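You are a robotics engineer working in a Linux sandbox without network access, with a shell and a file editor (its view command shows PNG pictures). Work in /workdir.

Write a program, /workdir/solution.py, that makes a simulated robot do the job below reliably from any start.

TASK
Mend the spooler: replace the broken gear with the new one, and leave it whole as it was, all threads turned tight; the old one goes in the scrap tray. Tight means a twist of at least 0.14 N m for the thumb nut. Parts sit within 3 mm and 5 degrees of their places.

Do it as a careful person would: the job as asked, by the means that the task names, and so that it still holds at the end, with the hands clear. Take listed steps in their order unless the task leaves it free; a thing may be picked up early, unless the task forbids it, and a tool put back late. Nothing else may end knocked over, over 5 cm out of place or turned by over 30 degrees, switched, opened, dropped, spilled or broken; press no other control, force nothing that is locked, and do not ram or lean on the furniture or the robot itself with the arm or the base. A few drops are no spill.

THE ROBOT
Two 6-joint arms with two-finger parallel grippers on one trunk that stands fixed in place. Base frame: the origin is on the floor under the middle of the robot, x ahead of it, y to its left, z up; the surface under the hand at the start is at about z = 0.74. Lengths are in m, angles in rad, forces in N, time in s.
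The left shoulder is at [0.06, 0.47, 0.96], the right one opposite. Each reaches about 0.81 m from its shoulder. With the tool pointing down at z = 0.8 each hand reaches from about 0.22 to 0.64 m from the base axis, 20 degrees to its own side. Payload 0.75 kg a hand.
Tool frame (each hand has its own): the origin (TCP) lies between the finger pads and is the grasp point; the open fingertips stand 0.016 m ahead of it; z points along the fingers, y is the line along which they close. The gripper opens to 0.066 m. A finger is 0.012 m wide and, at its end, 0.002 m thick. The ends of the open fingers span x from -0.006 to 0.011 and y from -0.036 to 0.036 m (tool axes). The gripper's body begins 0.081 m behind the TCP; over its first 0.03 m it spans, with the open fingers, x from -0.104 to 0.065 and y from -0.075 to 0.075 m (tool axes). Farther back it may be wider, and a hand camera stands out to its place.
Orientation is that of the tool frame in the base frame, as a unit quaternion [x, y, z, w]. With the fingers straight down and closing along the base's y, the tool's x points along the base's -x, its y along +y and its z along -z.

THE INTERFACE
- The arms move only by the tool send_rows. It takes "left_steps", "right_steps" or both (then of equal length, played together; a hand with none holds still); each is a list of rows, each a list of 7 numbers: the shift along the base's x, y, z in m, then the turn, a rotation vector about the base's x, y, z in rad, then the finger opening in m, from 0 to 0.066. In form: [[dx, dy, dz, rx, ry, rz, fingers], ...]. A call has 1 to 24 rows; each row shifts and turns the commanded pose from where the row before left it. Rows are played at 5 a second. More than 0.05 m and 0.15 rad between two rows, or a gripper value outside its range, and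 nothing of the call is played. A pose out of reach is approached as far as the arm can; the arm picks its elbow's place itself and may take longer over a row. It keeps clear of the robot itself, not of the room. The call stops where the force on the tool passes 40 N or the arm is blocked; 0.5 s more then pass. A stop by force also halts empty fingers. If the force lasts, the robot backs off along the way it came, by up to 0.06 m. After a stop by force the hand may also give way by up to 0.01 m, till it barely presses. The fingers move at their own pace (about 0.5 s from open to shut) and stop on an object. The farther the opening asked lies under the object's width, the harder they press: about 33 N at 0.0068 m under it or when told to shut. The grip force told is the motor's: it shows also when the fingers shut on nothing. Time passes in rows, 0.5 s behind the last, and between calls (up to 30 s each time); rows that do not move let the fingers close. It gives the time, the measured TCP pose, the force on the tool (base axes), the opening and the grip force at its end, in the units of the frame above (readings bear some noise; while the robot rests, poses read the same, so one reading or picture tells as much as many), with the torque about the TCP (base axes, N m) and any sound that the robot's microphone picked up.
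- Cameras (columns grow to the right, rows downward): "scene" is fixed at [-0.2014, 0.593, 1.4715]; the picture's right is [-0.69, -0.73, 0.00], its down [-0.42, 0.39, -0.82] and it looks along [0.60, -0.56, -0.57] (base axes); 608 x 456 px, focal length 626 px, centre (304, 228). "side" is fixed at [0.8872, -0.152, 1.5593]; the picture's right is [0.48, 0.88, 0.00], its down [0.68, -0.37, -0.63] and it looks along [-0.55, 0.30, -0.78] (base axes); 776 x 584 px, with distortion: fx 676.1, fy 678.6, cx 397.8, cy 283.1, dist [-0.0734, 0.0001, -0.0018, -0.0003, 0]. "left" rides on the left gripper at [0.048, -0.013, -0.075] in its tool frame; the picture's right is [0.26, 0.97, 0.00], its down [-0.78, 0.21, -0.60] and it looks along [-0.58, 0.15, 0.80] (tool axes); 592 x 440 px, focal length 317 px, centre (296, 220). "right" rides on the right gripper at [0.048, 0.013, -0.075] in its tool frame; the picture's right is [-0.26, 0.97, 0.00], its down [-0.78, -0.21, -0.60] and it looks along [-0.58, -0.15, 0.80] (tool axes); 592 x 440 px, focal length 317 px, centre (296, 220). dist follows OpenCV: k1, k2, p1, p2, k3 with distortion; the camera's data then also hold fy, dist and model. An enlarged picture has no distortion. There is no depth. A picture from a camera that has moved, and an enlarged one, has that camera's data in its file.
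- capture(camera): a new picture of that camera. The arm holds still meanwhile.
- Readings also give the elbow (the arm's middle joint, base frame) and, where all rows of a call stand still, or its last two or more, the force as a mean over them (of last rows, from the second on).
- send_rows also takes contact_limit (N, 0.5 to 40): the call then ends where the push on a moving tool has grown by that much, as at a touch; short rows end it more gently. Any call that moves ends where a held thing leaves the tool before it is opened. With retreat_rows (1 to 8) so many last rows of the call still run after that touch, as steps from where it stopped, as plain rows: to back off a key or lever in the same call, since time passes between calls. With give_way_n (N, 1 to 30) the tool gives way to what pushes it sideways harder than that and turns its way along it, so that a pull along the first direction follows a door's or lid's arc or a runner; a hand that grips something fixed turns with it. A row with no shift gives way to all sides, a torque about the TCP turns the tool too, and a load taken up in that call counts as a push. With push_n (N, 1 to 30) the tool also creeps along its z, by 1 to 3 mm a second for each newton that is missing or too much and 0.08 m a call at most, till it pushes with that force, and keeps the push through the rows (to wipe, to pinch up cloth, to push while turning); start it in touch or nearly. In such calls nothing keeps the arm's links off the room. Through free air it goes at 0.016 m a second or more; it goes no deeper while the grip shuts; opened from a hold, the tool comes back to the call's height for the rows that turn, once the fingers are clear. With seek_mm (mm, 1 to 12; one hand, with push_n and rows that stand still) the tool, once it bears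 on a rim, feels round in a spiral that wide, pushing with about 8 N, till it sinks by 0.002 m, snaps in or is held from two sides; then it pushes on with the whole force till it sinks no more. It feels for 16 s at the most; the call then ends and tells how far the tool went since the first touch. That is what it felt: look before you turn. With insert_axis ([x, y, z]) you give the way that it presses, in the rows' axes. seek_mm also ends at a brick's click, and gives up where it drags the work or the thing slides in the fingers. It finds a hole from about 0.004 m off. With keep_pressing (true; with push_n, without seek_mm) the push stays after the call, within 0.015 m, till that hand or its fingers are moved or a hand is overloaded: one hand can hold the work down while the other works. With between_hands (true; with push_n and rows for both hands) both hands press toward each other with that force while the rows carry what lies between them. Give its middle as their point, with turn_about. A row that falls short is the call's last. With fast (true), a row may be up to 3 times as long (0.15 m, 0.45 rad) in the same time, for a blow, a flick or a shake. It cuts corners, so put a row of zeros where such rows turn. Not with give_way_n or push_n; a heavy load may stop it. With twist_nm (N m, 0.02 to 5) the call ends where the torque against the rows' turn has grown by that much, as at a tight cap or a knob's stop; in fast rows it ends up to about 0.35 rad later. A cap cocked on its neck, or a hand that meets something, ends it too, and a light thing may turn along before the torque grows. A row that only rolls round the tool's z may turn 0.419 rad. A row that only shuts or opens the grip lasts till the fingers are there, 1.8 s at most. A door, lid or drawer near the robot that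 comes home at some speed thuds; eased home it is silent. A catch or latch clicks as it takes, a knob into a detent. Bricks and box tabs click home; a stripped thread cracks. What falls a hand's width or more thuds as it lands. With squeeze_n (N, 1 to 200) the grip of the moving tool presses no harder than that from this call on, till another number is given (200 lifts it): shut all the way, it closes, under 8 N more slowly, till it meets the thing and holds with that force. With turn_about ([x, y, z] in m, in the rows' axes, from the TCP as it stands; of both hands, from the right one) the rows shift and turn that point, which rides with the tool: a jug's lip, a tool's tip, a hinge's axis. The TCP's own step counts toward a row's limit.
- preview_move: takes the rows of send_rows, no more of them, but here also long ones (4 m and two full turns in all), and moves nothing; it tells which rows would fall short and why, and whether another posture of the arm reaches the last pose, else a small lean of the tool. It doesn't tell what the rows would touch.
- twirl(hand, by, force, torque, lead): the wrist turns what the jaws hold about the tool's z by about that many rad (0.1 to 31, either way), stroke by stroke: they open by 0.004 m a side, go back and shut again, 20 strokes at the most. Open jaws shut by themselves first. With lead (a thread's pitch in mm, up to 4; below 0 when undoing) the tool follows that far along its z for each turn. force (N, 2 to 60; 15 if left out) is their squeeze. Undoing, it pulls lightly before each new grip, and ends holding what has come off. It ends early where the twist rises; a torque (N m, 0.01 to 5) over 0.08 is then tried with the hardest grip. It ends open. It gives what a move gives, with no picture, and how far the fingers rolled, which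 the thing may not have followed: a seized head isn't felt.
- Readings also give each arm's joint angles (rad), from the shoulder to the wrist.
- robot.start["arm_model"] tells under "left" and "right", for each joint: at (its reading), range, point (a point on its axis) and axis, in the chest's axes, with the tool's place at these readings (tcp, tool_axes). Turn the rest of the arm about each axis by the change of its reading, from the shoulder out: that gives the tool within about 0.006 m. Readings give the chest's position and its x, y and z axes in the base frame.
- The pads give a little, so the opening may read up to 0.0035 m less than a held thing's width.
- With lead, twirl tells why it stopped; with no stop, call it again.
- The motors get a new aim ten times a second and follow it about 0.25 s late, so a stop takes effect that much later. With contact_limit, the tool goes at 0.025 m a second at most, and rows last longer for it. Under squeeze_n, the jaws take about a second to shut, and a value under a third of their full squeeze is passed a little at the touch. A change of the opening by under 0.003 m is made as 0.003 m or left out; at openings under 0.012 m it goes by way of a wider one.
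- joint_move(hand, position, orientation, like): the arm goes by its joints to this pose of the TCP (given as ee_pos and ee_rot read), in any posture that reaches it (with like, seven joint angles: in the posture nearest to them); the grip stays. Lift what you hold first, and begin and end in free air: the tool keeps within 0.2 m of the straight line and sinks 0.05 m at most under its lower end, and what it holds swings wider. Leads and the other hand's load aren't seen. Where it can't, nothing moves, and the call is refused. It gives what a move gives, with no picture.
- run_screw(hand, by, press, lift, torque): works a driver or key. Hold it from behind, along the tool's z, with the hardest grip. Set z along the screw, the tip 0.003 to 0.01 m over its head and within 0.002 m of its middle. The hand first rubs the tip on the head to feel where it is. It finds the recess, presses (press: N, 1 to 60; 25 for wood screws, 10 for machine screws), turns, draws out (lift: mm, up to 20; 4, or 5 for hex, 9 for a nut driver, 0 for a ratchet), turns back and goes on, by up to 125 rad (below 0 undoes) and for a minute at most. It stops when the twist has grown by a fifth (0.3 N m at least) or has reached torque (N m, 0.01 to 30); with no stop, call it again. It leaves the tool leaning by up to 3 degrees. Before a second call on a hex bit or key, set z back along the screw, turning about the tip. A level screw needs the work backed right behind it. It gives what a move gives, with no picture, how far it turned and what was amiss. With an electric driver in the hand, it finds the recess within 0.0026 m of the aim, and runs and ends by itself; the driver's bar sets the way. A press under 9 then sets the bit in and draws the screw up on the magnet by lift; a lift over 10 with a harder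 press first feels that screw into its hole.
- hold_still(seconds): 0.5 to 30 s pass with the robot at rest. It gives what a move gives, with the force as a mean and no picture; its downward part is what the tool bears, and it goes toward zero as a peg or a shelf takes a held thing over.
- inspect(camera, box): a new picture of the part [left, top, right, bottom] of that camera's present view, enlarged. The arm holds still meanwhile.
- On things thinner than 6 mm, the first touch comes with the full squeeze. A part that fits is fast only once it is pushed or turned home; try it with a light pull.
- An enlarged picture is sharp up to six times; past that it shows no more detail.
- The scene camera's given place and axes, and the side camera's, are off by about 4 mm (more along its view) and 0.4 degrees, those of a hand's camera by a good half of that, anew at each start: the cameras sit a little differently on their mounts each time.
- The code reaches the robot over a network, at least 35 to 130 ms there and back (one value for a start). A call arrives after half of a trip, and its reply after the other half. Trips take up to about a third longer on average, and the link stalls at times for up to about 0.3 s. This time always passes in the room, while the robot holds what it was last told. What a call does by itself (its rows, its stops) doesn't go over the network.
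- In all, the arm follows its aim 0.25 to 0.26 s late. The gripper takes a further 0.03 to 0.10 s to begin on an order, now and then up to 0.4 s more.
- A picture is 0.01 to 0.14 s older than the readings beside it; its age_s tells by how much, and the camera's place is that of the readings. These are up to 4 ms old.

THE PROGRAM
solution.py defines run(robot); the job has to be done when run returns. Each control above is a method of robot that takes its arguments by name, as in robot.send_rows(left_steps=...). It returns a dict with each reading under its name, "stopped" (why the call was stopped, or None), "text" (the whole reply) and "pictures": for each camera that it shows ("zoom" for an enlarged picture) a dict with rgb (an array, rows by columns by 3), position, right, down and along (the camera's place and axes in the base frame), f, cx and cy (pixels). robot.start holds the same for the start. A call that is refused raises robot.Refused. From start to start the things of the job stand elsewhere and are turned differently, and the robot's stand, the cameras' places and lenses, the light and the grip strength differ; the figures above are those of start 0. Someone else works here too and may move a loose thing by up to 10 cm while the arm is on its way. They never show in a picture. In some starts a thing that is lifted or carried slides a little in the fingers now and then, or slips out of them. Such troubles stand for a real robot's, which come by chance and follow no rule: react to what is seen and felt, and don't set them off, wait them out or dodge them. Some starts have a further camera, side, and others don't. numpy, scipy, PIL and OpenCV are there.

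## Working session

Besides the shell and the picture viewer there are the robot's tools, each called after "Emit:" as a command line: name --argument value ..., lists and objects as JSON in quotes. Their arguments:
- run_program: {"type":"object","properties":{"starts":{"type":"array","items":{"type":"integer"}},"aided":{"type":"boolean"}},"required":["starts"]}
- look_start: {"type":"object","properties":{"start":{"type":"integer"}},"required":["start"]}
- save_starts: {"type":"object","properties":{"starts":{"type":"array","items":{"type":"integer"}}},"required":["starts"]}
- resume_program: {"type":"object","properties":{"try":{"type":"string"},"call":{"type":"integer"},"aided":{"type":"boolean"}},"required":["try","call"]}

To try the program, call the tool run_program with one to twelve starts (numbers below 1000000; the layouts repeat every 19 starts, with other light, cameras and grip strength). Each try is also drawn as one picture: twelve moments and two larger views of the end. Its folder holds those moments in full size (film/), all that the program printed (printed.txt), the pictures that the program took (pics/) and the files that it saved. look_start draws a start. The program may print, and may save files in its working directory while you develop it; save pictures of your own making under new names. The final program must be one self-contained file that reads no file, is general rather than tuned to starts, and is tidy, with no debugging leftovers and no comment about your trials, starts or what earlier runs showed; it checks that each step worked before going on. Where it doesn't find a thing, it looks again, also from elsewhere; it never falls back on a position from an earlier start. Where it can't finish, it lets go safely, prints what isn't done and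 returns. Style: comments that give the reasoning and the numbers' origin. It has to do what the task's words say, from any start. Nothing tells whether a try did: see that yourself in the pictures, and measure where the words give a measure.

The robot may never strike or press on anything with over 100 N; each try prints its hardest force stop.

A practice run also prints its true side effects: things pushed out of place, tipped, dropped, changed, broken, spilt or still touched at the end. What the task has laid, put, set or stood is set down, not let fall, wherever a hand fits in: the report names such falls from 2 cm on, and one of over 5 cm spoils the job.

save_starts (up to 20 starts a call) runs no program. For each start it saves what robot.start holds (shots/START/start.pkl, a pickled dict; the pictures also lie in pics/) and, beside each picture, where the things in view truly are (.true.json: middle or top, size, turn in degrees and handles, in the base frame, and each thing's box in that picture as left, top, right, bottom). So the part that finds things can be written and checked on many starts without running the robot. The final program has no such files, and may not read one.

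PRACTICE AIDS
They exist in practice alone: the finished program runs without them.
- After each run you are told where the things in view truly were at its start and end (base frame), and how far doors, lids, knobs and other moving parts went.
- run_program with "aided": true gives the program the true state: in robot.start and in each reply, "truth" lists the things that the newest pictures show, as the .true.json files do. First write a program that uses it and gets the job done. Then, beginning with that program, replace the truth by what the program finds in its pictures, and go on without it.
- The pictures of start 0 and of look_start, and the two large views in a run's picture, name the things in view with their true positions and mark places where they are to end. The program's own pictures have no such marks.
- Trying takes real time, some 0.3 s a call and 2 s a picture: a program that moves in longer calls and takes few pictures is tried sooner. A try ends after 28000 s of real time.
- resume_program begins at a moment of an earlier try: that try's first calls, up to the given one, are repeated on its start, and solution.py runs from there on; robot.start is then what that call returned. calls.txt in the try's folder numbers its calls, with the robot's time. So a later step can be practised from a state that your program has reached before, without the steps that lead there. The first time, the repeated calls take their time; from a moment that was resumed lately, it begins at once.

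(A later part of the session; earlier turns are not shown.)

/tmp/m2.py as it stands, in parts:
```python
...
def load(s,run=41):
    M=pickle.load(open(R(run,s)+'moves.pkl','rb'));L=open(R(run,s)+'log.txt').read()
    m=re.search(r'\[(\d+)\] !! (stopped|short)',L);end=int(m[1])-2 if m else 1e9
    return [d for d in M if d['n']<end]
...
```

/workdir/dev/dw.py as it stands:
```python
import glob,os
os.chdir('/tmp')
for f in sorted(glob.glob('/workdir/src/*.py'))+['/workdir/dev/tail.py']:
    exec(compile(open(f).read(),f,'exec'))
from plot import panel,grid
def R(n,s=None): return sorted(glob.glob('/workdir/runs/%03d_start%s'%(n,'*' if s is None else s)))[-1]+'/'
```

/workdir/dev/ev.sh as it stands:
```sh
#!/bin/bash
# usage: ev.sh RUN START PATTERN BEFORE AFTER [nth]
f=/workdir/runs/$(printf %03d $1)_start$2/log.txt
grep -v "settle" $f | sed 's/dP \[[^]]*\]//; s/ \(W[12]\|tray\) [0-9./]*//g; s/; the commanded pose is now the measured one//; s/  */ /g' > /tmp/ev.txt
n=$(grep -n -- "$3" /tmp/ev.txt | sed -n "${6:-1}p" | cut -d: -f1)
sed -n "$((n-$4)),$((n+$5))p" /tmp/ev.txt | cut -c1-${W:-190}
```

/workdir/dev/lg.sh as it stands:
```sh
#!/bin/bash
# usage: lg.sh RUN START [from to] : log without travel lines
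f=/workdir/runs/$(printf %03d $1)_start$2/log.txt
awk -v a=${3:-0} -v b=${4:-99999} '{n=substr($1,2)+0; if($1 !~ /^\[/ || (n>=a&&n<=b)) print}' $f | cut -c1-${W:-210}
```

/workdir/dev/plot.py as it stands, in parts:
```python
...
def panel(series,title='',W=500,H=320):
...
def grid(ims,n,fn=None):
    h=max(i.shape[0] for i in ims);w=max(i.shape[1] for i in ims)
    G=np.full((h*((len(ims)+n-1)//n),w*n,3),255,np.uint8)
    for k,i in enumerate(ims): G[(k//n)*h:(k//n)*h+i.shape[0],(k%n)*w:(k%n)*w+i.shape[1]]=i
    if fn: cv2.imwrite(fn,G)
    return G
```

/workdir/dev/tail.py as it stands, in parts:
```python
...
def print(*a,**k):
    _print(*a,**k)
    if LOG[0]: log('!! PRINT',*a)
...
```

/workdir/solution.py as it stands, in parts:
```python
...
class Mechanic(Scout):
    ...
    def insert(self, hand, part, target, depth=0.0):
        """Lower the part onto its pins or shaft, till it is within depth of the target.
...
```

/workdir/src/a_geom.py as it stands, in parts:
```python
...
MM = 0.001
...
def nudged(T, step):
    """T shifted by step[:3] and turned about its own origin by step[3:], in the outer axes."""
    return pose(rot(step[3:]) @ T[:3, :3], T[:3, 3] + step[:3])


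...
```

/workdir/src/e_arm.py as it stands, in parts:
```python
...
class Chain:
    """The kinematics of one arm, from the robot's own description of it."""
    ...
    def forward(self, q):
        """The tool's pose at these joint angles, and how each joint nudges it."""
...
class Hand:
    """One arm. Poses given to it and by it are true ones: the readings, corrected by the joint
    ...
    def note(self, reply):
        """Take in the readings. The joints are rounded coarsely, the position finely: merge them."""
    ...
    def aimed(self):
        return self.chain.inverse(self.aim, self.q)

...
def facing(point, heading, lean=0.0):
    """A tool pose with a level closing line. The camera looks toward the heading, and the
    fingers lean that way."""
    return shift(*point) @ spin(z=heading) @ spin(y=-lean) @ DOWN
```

```bash
cd /workdir && cp -r src old/src_ctx7 && cat src/a_geom.py src/b_mesh.py src/c_vision.py src/d_parts.py src/e_arm.py > solution.py && cat >> solution.py <<'E'
import pickle
def run(robot):
    h=Hand(robot,'left');L=[]
    def jm(T):
        r=robot.joint_move(hand='left',position=[float(v) for v in T[:3,3]],orientation=[float(v) for v in Rotation.from_matrix(T[:3,:3]).as_quat()],like=[float(v) for v in np.insert(h.q,2,0)]);h.aim=T;h.note(r);L.append(('jm',h.aim,h.aimed(),h.q,h.force,None,r['time_s']))
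    def st(tag,steps):
        r=robot.send_rows(left_steps=[[*map(float,s),0.066] for s in steps])
        for s in steps: h.aim=nudged(h.aim,np.array(s,float))
        h.note(r);L.append((tag,h.aim,h.aimed(),h.q,np.array(r['left_ft_force']),np.array(r['left_wrist_torque']),r['time_s']))
    Z=[0]*6
    def v(x=0,y=0,z=0): return [x*MM,y*MM,z*MM,0,0,0]
    for p in ((0.40,0.25,0.92),(0.42,0.03,0.90)):
        jm(facing(p,-0.6))
        for k in range(8): st('A',[Z])
        for k in range(12): st('B',[v(x=0.05*(-1)**k)])
        for k in range(40): st('C',[v(z=-0.5)])
        for k in range(50): st('D',[v(z=0.5)])
        for k in range(25): st('E',[v(z=-2)])
        for k in range(25): st('F',[v(z=2),Z,Z,Z])
        for k in range(25): st('G',[v(z=-0.5)]*4)
    pickle.dump((L,h.chain.__dict__),open('L.pkl','wb'))
E
```

```text
(no output)
```

Emit:
run_program --starts '[6]' --aided true

```text
start 6: the program ran to its end; ended at 349 s after 372 calls; force stops 0; side effects: none; picture: runs/043_start6/film.png
truly, at the start (base frame, m): crank gear middle [0.37, 0.122, 0.773], turned -90.0 degrees; spindle gear middle [0.37, 0.026, 0.773], turned -90.0 degrees; new gear middle [0.277, -0.091, 0.746], turned 0.0 degrees; gear cover middle [0.37, 0.082, 0.773], turned -90.0 degrees; thumb nut middle [0.37, 0.064, 0.782], turned -90.0 degrees; spooler crank middle [0.37, 0.145, 0.805], turned -90.0 degrees; winding cone middle [0.37, 0.026, 0.826], turned -90.0 degrees; broken gear middle [0.37, 0.064, 0.762], turned -82.0 degrees; scrap tray top [0.331, 0.347, 0.744], turned -97.0 degrees; leaflet middle [0.527, 0.128, 0.873], turned -89.0 degrees; scrap tray middle [0.331, 0.347, 0.755], turned -97.0 degrees
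truly, at the end (base frame, m): crank gear middle [0.37, 0.122, 0.773], turned -90.0 degrees; spindle gear middle [0.37, 0.026, 0.773], turned -90.0 degrees; new gear middle [0.277, -0.091, 0.746], turned 0.0 degrees; gear cover middle [0.37, 0.082, 0.773], turned -90.0 degrees; thumb nut middle [0.37, 0.064, 0.782], turned -90.0 degrees; spooler crank middle [0.37, 0.145, 0.805], turned -90.0 degrees; winding cone middle [0.37, 0.026, 0.826], turned -90.0 degrees; broken gear middle [0.37, 0.064, 0.762], turned -82.0 degrees; scrap tray top [0.331, 0.347, 0.744], turned -97.0 degrees; leaflet middle [0.527, 0.128, 0.873], turned -89.0 degrees; scrap tray middle [0.331, 0.347, 0.755], turned -97.0 degrees
```

```bash
cd /workdir && cat > /tmp/a.py <<'E'
from dw import *
from plot import *
L,ch=pickle.load(open('/workdir/runs/043_start6/L.pkl','rb'))
C=Chain.__new__(Chain);C.__dict__.update(ch)
ims=[]
n=len(L)//2
for part in (L[:n],L[n:]):
    part=part[1:]
    x=np.arange(len(part));A=np.array([l[2] for l in part]);Q=np.array([l[3] for l in part])
    tau=np.array([C.forward(l[3])[1].T@np.r_[l[4],l[5]] for l in part])
    for j in (1,2,4):
        ims.append(panel([(x,(A[:,j]-A[0,j])*1e3),(x,(Q[:,j]-A[0,j])*1e3)],f'joint {j} aim/q',640,260))
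    for j in (1,2,4):
        ims.append(panel([(x,(A[:,j]-Q[:,j])*1e3),(x,-tau[:,j]/Hand.STIFFNESS[j]*1e3)],f'joint {j} ahead / tau/K',640,260))
grid(ims,3,'/tmp/v.png')
E
dev/py /tmp/a.py
```

```text
(no output)
```

View /tmp/v.png

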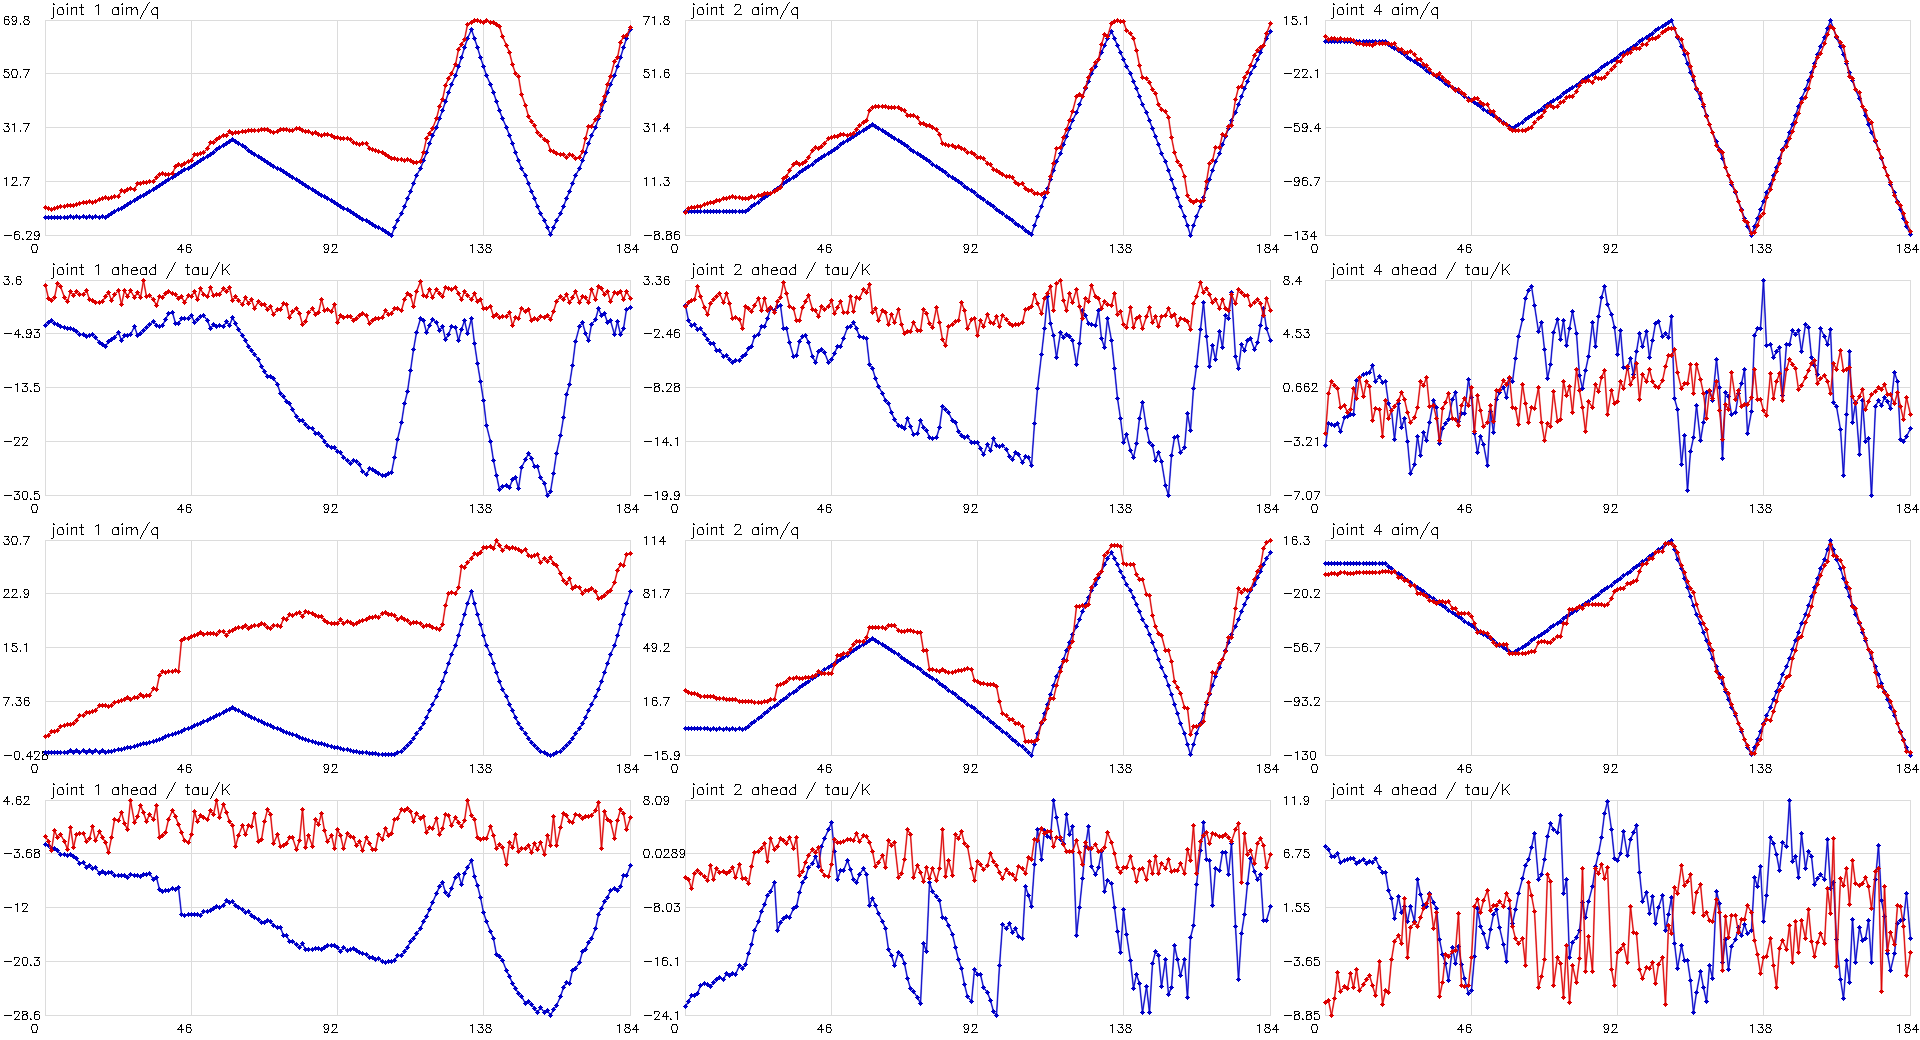

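```bash
cd /workdir && W=220 dev/lg.sh 41 16 528 590 | sed 's/dP \[[^]]*\]//; s/ \(W[12]\|tray\) [0-9./]*//g; s/  */ /g'; echo; dev/ev.sh 41 16 "broken gear is not" 8 3
```

```text
[528] travel l [374 14 814] hd 93 lean 1 calls 4 miss [ 0.6 1.3 0.7 -0.4 0.2 -0.1]
[530] look l nut OK 0.3s plate 0.67/474 new 0.40/271 cover 0.63/211 crank 0.42/47 nut 0.60/355 | d [ 0. 0.1 -0.3 -0.2 -0.2 0.4] inhand [ 0.6 0. 
[533] settle 3 [-0.5 -0.4 -0.5 0.2 -0.2 -0.3]
[535] look l nut OK 0.3s plate 0.67/447 new 0.40/273 cover 0.63/228 crank 0.36/30 nut 0.58/346 | d [-0.1 0.1 0. -0. -0.3 -0.1] inhand [ 0.6 0.1
[538] settle 3 [-0.5 1.8 -0.5 0.2 -0.1 -0.5]
[554] advance left 5.9 xy [-0.8 -0.5] z/F 14.5/-2 14.9/-1 14.4/-1 14.5/-0 12.4/0 11.0/1 10.0/3 10.0/4 9.1/8 9.0/8 8.2/12 8.1/12 6.2/10 5.9/13 6.0/7 5.9/18
[557] press F 9.1 -> 0.1/8 0.1/11 0.0/17 snapped False
[558] roll 2.60 twist -0.05 lag 0.012 w 19.2 drift [-0.2 0.5 -0.7] F [ 2.7 -4.5 14.9]
[559] roll 2.60 twist -0.02 lag 0.015 w 19.2 drift [ 0.5 -0.4 -0.5] F [ 3.9 -6.8 13. ]
[563] !! stopped: stopped in row 7 (left hand): the force on the tool passed its limit at 47 N (the readings are from after the stop); the commanded pose is now the measured one
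[563] !! PRINT trying again: the left arm stopped: stopped in row 7 (left hand): the force on the tool passed its limit at 47 N (the readings are from after the stop); the commanded pose is now the measured one
[563] !! RECOVER
[565] plan nut left [374 15 799] hd -60 lean 0 s0.555 c15 -> [374 15 795] hd -60 lean 0 s0.554 c14 0.0s
[567] travel l [374 15 869] hd 156 lean 0 calls 2 miss [-2.7 -0.2 -3.9 -1.1 -2. -0.6]
[568] look l nut OK 0.2s plate 0.43/245 new 0.39/171 cover 0.46/109 nut 0.40/57 | d [ 0. -0. 0.5 0. 0.1 -0. ]
[575] settle 6 [ 0.9 0.6 -2.9 -0.3 -0.3 0. ]
[577] look l nut OK 0.3s plate 0.68/525 new 0.33/278 cover 0.50/118 nut 0.51/280 | d [-0. 0.1 0.6 -0.1 0. -0.1]
[584] advance left 22.2 xy [-0.1 -0.7] z/F 20.4/0 19.6/-1 18.6/-0 18.9/-0 21.0/-1 21.7/-0 22.2/-0
[584] !! PRINT trying again: the fingers met something on the way to the thumb nut
[584] !! RECOVER
[586] plan nut left [374 15 801] hd -60 lean 0 s0.555 c15 -> [374 15 795] hd -60 lean 0 s0.554 c14 0.0s
[588] travel l [374 15 871] hd 156 lean 0 calls 2 miss [-2.5 2. -8.8 0.1 0.2 0.1]
[589] look l nut OK 0.2s plate 0.46/286 new 0.41/156 cover 0.46/111 nut 0.40/54 | d [ 0. 0. -0.2 0. 0.1 0. ]
 File "solution.py", line 1890, in run
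 steps[k][1](steps[k][2])
 ~~~~~~~~~~~^^^^^^^^^^^^^
 File "solution.py", line 1650, in mount
 self.bring(part, lambda: (targets, np.zeros(len(targets))), self.screw_on if part is self.nut else self.seat)
 ~~~~~~~~~~^^^^^^^^^^^^^^^^^^^^^^^^^^^^^^^^^^^^^^^^^^^^^^^^^^^^^^^^^^^^^^^^^^^^^^^^^^^^^^^^^^^^^^^^^^^^^^^^^^^
 File "solution.py", line 1505, in bring
 raise Unfinished(f"the {part.name} could not be put in its place")
<run_path>.Unfinished: the thumb nut could not be put in its place


[353] travel l [550 355 778] hd 45 lean 6 calls 3 miss [-1.7 0.2 -3.9 0.3 0.6 0. ]
[355] look l old OK 0.1s cone 0.51/46 old 0.58/702 | d [-0.2 0.1 0.3 -0. -0.1 -0. ] inhand [ 2.1 0. 10.7]
[361] advance left 6.5 xy [-0.2 0. ] z/F 11.4/1 10.7/0 6.7/2 6.6/10 6.5/15
[365] look l old OK 0.3s old 0.50/302 cone 0.37/60 | d [-0. -0.6 0.1 -0. -0. 0.5]
[365] plan old left [552 352 760] hd 0 lean 6 s0.526 c30 -> [238 198 763] hd -18 lean 6 s0.342 c8 0.9s
[367] travel l [559 351 830] hd 0 lean 6 calls 2 miss [ 0.2 -0.2 -2. 0.2 0.2 -0.1]
[368] look l old NOT SEEN 0.3s old 0.29/144 | d [-0. -0.6 0. 0. 0.1 -0.1]
[369] look l old NOT SEEN 0.3s old 0.29/143 | d [-0.1 -0.5 0. 0. 0.1 -0.1]
[369] !! PRINT trying again: the broken gear is not where it was
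[369] !! RECOVER
[373] travel l [470 371 980] hd -14 lean 10 calls 2 miss [ -2.7 -0. -11.1 -0.1 0.5 -0.2]
[374] look l plate NOT SEEN 0.0s 
```

```bash
cd /workdir && cat > /tmp/a.py <<'E'
from dw import *
import glob
for s in (0,1,2,3,4,6,9,12,13,15,16,18):
    out=[];last=None
    for f in sorted(glob.glob(f'/workdir/runs/041_start{s}/look*.pkl')):
        S,pics,side,focus,reach=pickle.load(open(f,'rb'));S=pickle.loads(S)
        t=S['T'][6]
        if S['step'] in(2,7) and focus=='thumb nut' and t['T'] is not None and abs(t['T'][0,3])<0.003 and abs(t['T'][1,3])<0.003:
            if last!=S['step']: out.append('|')
            last=S['step'];out.append('%.1f'%(t['T'][2,3]*1e3-36))
    print(s,' '.join(out[:44]))
E
dev/py /tmp/a.py
```

```text
0 | 0.0 0.0 0.8 1.6 2.3 3.2 4.1 4.8 5.7 | 4.4 4.2 3.4 2.6 1.8 1.0 0.1 0.0
1 | 0.0 0.0 0.8 1.5 2.4 3.3 4.1 4.9 5.7 | 4.8 4.0 3.2 2.4 1.6 0.9 0.0 -0.0 -0.3 0.1 -0.2 0.1 -0.2 0.1 0.0 0.0 -0.1 0.1 -0.3 0.2 -0.0
2 | 0.0 0.0 0.8 1.1 2.1 3.1 3.6 4.5 5.1 | 4.8 4.4 3.6 2.8 2.0 1.2 0.4 0.0
3 | 0.0 0.0
4 | 0.0 0.0 0.8 1.4 2.2 3.0 3.9 4.7 5.2 | 4.8 4.5 3.8 3.0 2.2 1.4 0.5 0.0
6 | 0.0 0.0 0.8 1.6 2.5 3.2 4.1 4.9 5.8 | 5.1 4.5 3.7 2.8 1.9 1.2 0.2 0.3 0.1 1.3 1.6 2.5 3.2 3.2 3.6 3.3 3.6 3.4 3.6 3.2 3.7 3.3 3.6 3.4 3.6 3.4
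9 | 0.0 0.0 0.8
12 | 0.0 0.0 0.8 1.3 2.1 3.0 3.8 4.8 5.5 | 5.3 4.3 3.6 2.9 2.1 1.2 0.4 0.0 -0.9 -0.7 0.6 1.4 2.3 3.2 3.9 4.8 5.6 4.6 4.4 3.7 2.9 2.0 1.2 0.3 0.0
13 | 0.0 0.0 0.8 1.6 2.3 3.0 4.0 4.9 5.8
15 | 0.0 0.0 0.8 1.6 2.3 3.3 4.0 4.9 5.8 | 4.8 4.4 3.6 2.8 1.9 1.0 0.3 0.2 -0.4 1.0 1.6 2.6 3.3 4.3 5.0 5.8 5.0 4.4 3.5 2.8 2.0 1.1 0.3 0.0
16 | 0.0 0.0 0.8 1.6 2.4 3.1 3.9 4.8 5.7 | 4.0 4.5 5.2 4.9 6.0 5.6 5.6 4.9 5.6 4.8 4.8 4.2 5.4 6.2 6.8 6.8 6.8 6.8 6.8 6.8 6.8 6.8 6.8 6.8 6.8 6.8 6.8 6.8 6.8 6.8 6.8
18 | 0.0 0.0 0.8 1.5 2.4 3.2 3.9 5.1 5.7 | 4.8 4.2 3.4 2.4 1.9 1.1 0.2 0.1 -0.6 0.9 1.6 2.4 3.4 3.2 4.2 4.9 5.7 5.3 4.2 3.4 2.6 1.7 0.9 0.1 0.0 -0.2 0.2 -0.3 0.3 -0.8 0.2 -0.8 0.1
```

```bash
cd /workdir && for s in 0 2 4 6 12 15 18; do echo "--- $s"; awk '/=== STEP 7/{p=1} /=== STEP 8/{p=0} p' runs/041_start$s/log.txt | grep " roll " | head -60 | awk '{printf "%s:%s ", $3, $5}'; echo; done; dev/ev.sh 41 12 "sits nut" 12 3
```

```text
--- 0
2.60:-0.01 2.60:-0.03 -5.22:0.02 2.60:0.01 2.60:-0.03 -5.20:-0.02 2.60:-0.02 2.60:-0.04 -5.20:0.03 2.60:-0.02 2.60:-0.05 -5.20:-0.03 2.60:-0.01 2.60:-0.04 -5.20:0.01 0.60:-0.00 0.60:-0.03 0.60:-0.01 0.60:-0.02 0.60:-0.01 0.60:-0.02 0.60:0.01 0.60:-0.07 0.60:-0.05 -5.40:0.01 0.60:-0.05 0.60:-0.02 0.60:-0.06 0.60:-0.03 0.60:-0.02 0.60:-0.04 0.60:-0.04 0.60:-0.03 0.60:-0.06 -5.40:0.03 0.60:-0.06 0.60:-0.01 0.60:-0.18 0.03:-0.25 0.03:-0.24 0.03:-0.17 0.03:-0.27 0.03:-0.26 
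--- 2
2.60:0.02 2.60:-0.00 -5.20:-0.02 2.60:-0.05 2.60:0.00 -5.21:-0.02 2.60:-0.03 2.60:-0.03 -5.21:-0.01 2.60:0.02 2.60:-0.02 -5.20:0.00 2.60:-0.04 2.60:-0.01 -5.20:0.03 0.60:-0.04 0.60:-0.08 0.60:-0.05 0.60:-0.01 0.60:-0.03 0.60:-0.05 0.60:-0.01 0.60:-0.02 0.60:-0.03 -5.41:-0.03 0.60:-0.04 0.60:-0.04 0.60:-0.03 0.60:-0.05 0.60:-0.03 0.60:-0.03 0.60:0.03 0.60:-0.05 0.60:-0.01 -5.40:-0.02 0.60:-0.01 0.60:-0.27 0.03:-0.25 0.03:-0.20 0.03:-0.16 0.03:-0.23 0.03:-0.19 0.60:-0.19 0.03:-0.22 0.03:-0.27 0.03:-0.26 0.03:-0.23 0.03:-0.25 
--- 4
2.60:0.00 2.60:-0.02 -5.21:-0.00 2.60:0.01 2.60:-0.00 -5.20:0.01 2.60:-0.05 2.60:-0.02 -5.20:-0.01 2.60:-0.00 2.60:-0.01 -5.20:-0.00 2.60:-0.00 2.60:0.01 -5.20:-0.01 0.60:-0.04 0.60:0.01 0.60:-0.03 0.60:-0.03 0.60:-0.00 0.60:-0.03 0.60:-0.01 0.60:-0.05 0.60:-0.01 -5.40:-0.01 0.60:-0.03 0.60:-0.03 0.60:-0.01 0.60:-0.02 0.60:-0.04 0.60:-0.03 0.60:-0.02 0.60:-0.01 0.60:-0.03 -5.40:-0.00 0.60:-0.04 0.60:-0.07 0.60:-0.23 0.03:-0.24 0.03:-0.18 0.03:-0.19 0.03:-0.19 0.03:-0.17 0.60:-0.18 0.03:-0.24 0.03:-0.24 0.03:-0.22 0.03:-0.21 0.03:-0.21 
--- 6
2.60:0.01 2.60:-0.00 -5.22:0.02 2.60:-0.04 2.60:-0.03 -5.20:0.03 2.60:-0.01 2.60:-0.01 -5.20:-0.01 2.60:-0.01 2.60:-0.02 -5.20:-0.00 2.60:0.01 2.60:-0.04 -5.21:0.02 0.60:-0.05 0.60:-0.01 0.60:-0.06 0.60:-0.04 0.60:-0.01 0.60:0.04 0.60:-0.05 0.60:-0.04 0.60:-0.04 -5.41:-0.03 0.60:-0.03 0.60:-0.08 0.60:-0.06 0.60:-0.05 0.60:-0.05 0.60:-0.00 0.60:-0.02 0.60:-0.01 0.60:-0.04 -5.41:-0.01 0.60:-0.00 0.60:-0.08 0.60:-0.23 0.03:-0.19 0.03:-0.15 0.03:-0.17 0.03:-0.18 0.03:-0.07 0.60:0.02 0.60:0.08 -5.20:0.06 5.23:-0.01 -5.20:0.02 5.22:0.02 -5.20:0.04 5.20:0.02 -5.20:0.05 
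--- 12
2.60:-0.00 2.60:0.01 -5.22:0.04 2.60:-0.02 2.60:0.00 -5.20:-0.00 2.60:-0.05 2.60:0.00 -5.20:-0.01 2.60:-0.02 2.60:-0.04 -5.21:-0.01 2.60:-0.01 2.60:-0.03 -5.21:-0.04 0.60:0.03 0.60:-0.01 0.60:-0.03 0.60:-0.02 0.60:-0.01 0.60:-0.06 0.60:-0.05 0.60:-0.03 0.60:-0.03 -5.40:0.02 0.60:-0.07 0.60:-0.02 0.60:-0.02 0.60:-0.02 0.60:-0.03 0.60:0.00 0.60:0.01 0.60:-0.04 0.60:-0.01 -5.40:0.01 0.60:-0.03 0.60:-0.09 0.60:-0.26 0.03:-0.24 0.03:-0.23 0.03:-0.21 0.03:-0.25 0.03:-0.23 -5.20:0.05 5.17:-0.02 -5.20:0.02 5.20:0.01 -5.20:0.02 5.19:0.04 -5.20:0.03 5.21:-0.04 -5.20:0.08 5.19:0.01 -5.20:0.04 5.22:0.00 -5.20:0.05 5.20:0.02 -5.20:0.01 2.60:-0.00 2.60:-0.04 
--- 15
2.60:-0.02 2.60:-0.01 -5.19:-0.00 2.60:-0.02 2.60:-0.08 -5.20:-0.01 2.60:-0.01 2.60:0.01 -5.21:-0.01 2.60:0.02 2.60:-0.04 -5.19:-0.02 2.60:0.01 2.60:-0.05 -5.20:-0.01 0.60:-0.04 0.60:0.00 0.60:-0.03 0.60:-0.01 0.60:-0.02 0.60:-0.07 0.60:-0.04 0.60:-0.03 -4.81:-0.02 0.60:-0.03 0.60:0.01 0.60:-0.02 0.60:-0.02 0.60:-0.06 0.60:0.00 0.60:-0.02 0.60:0.00 0.60:-0.05 -5.40:-0.02 0.60:-0.04 0.60:-0.02 0.60:-0.11 0.60:-0.25 0.03:-0.21 0.03:-0.17 0.03:-0.21 0.03:-0.13 0.03:-0.10 0.60:-0.06 0.60:-0.06 -5.20:0.00 5.21:0.01 -5.20:0.01 5.20:-0.02 -5.20:0.01 5.20:0.02 -5.20:0.02 5.17:0.02 -5.20:-0.00 5.17:0.05 -5.20:0.03 5.17:0.03 -5.20:0.06 5.18:-0.02 -5.20:0.01 
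--- 18
2.60:-0.04 2.60:-0.03 -5.21:0.01 2.60:-0.02 2.60:-0.02 -5.20:0.02 2.60:-0.01 2.60:-0.03 -5.21:-0.01 2.60:-0.02 2.60:-0.05 -5.19:0.01 2.60:0.02 2.60:-0.02 -5.19:0.04 0.60:-0.01 0.60:0.00 0.60:-0.05 0.60:-0.04 0.60:0.01 0.60:-0.04 0.60:-0.05 0.60:-0.04 0.60:-0.04 -5.40:0.04 0.60:-0.01 0.60:-0.04 0.60:-0.08 0.60:-0.02 0.60:-0.00 0.60:-0.02 0.60:-0.06 0.60:-0.01 0.60:-0.02 -5.39:-0.02 0.60:-0.07 0.60:-0.06 0.60:-0.00 0.60:-0.04 0.60:-0.19 0.03:-0.23 0.03:-0.22 0.03:-0.22 0.03:-0.16 0.03:-0.20 0.60:0.15 -5.20:-0.00 5.20:-0.00 -5.20:0.02 5.21:0.02 -5.20:0.04 5.19:-0.02 -5.20:-0.01 -5.20:-0.03 5.16:0.01 -5.20:0.02 5.16:-0.01 -5.20:0.01 5.16:0.02 -5.20:-0.02 
[609] roll -5.40 twist 0.01 lag -0.012 w 35.7 drift [-1.8 -1. -0.3] F [-0.2 -1.7 -1.4]
[612] look r nut OK 0.3s plate 0.79/605 new 0.33/245 cover 0.56/136 nut 0.32/197 crank 0.47/17 | d [ 0. 0. 0. -0. -0. -0.]
[615] grip w 19.8 {'squeeze_n': np.int64(24)}
[616] roll 0.60 twist -0.03 lag 0.004 w 19.8 drift [ 0.1 -0.2 -0.1] F [ 1.1 1.2 -0.2]
[617] roll 0.60 twist -0.09 lag 0.013 w 19.8 drift [ 0. -0.1 -0.1] F [ 0.2 0.7 -0.4]
[618] roll 0.60 twist -0.26 lag 0.031 w 20.4 drift [-0. -0.9 -0.4] F [-0.8 -2. 0.2]
[619] roll 0.03 twist -0.24 lag 0.027 w 20.7 drift [-0. -0.3 0. ] F [-0.8 -1.9 -0.3]
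[620] roll 0.03 twist -0.23 lag 0.032 w 20.7 drift [ 0. -0.2 -0. ] F [-0.6 -2.5 0.3]
[621] roll 0.03 twist -0.21 lag 0.028 w 20.7 drift [-0.2 -0.5 0.2] F [-0.9 -1.5 0.8]
[622] roll 0.03 twist -0.25 lag 0.033 w 20.7 drift [ 0.1 -0.2 -0.1] F [-0.7 -3.7 6.1]
[623] roll 0.03 twist -0.23 lag 0.026 w 20.7 drift [-0.1 -0.2 -0.1] F [-1.9 -4.4 6.1]
[628] look r nut OK 0.3s plate 0.62/338 new 0.44/400 cover 0.67/343 nut 0.46/251 | d [-0.5 0.5 -0.9 0.4 2.9 1. ]
[628] sits nut False [-0.5 0.5 -0.9 0.4 2.9 1. ] [0.37, -0.086, 0.782] y-45.0 t0
[628] plan nut right [375 -88 792] hd 60 lean 3 s0.502 c12 -> [374 -88 793] hd 60 lean 0 s0.496 c12 0.0s
[631] travel r [378 -88 862] hd -98 lean 3 calls 3 miss [-1.3 2.3 -1.7 0.2 0.6 0.2]
[632] look r nut OK 0.3s plate 0.68/413 new 0.50/223 cover 0.61/115 nut 0.44/66 crank 0.49/55 cone 0.25/38 | d [-0.1 -0.8 0.2 -1.2 -0.6 0.2]
```

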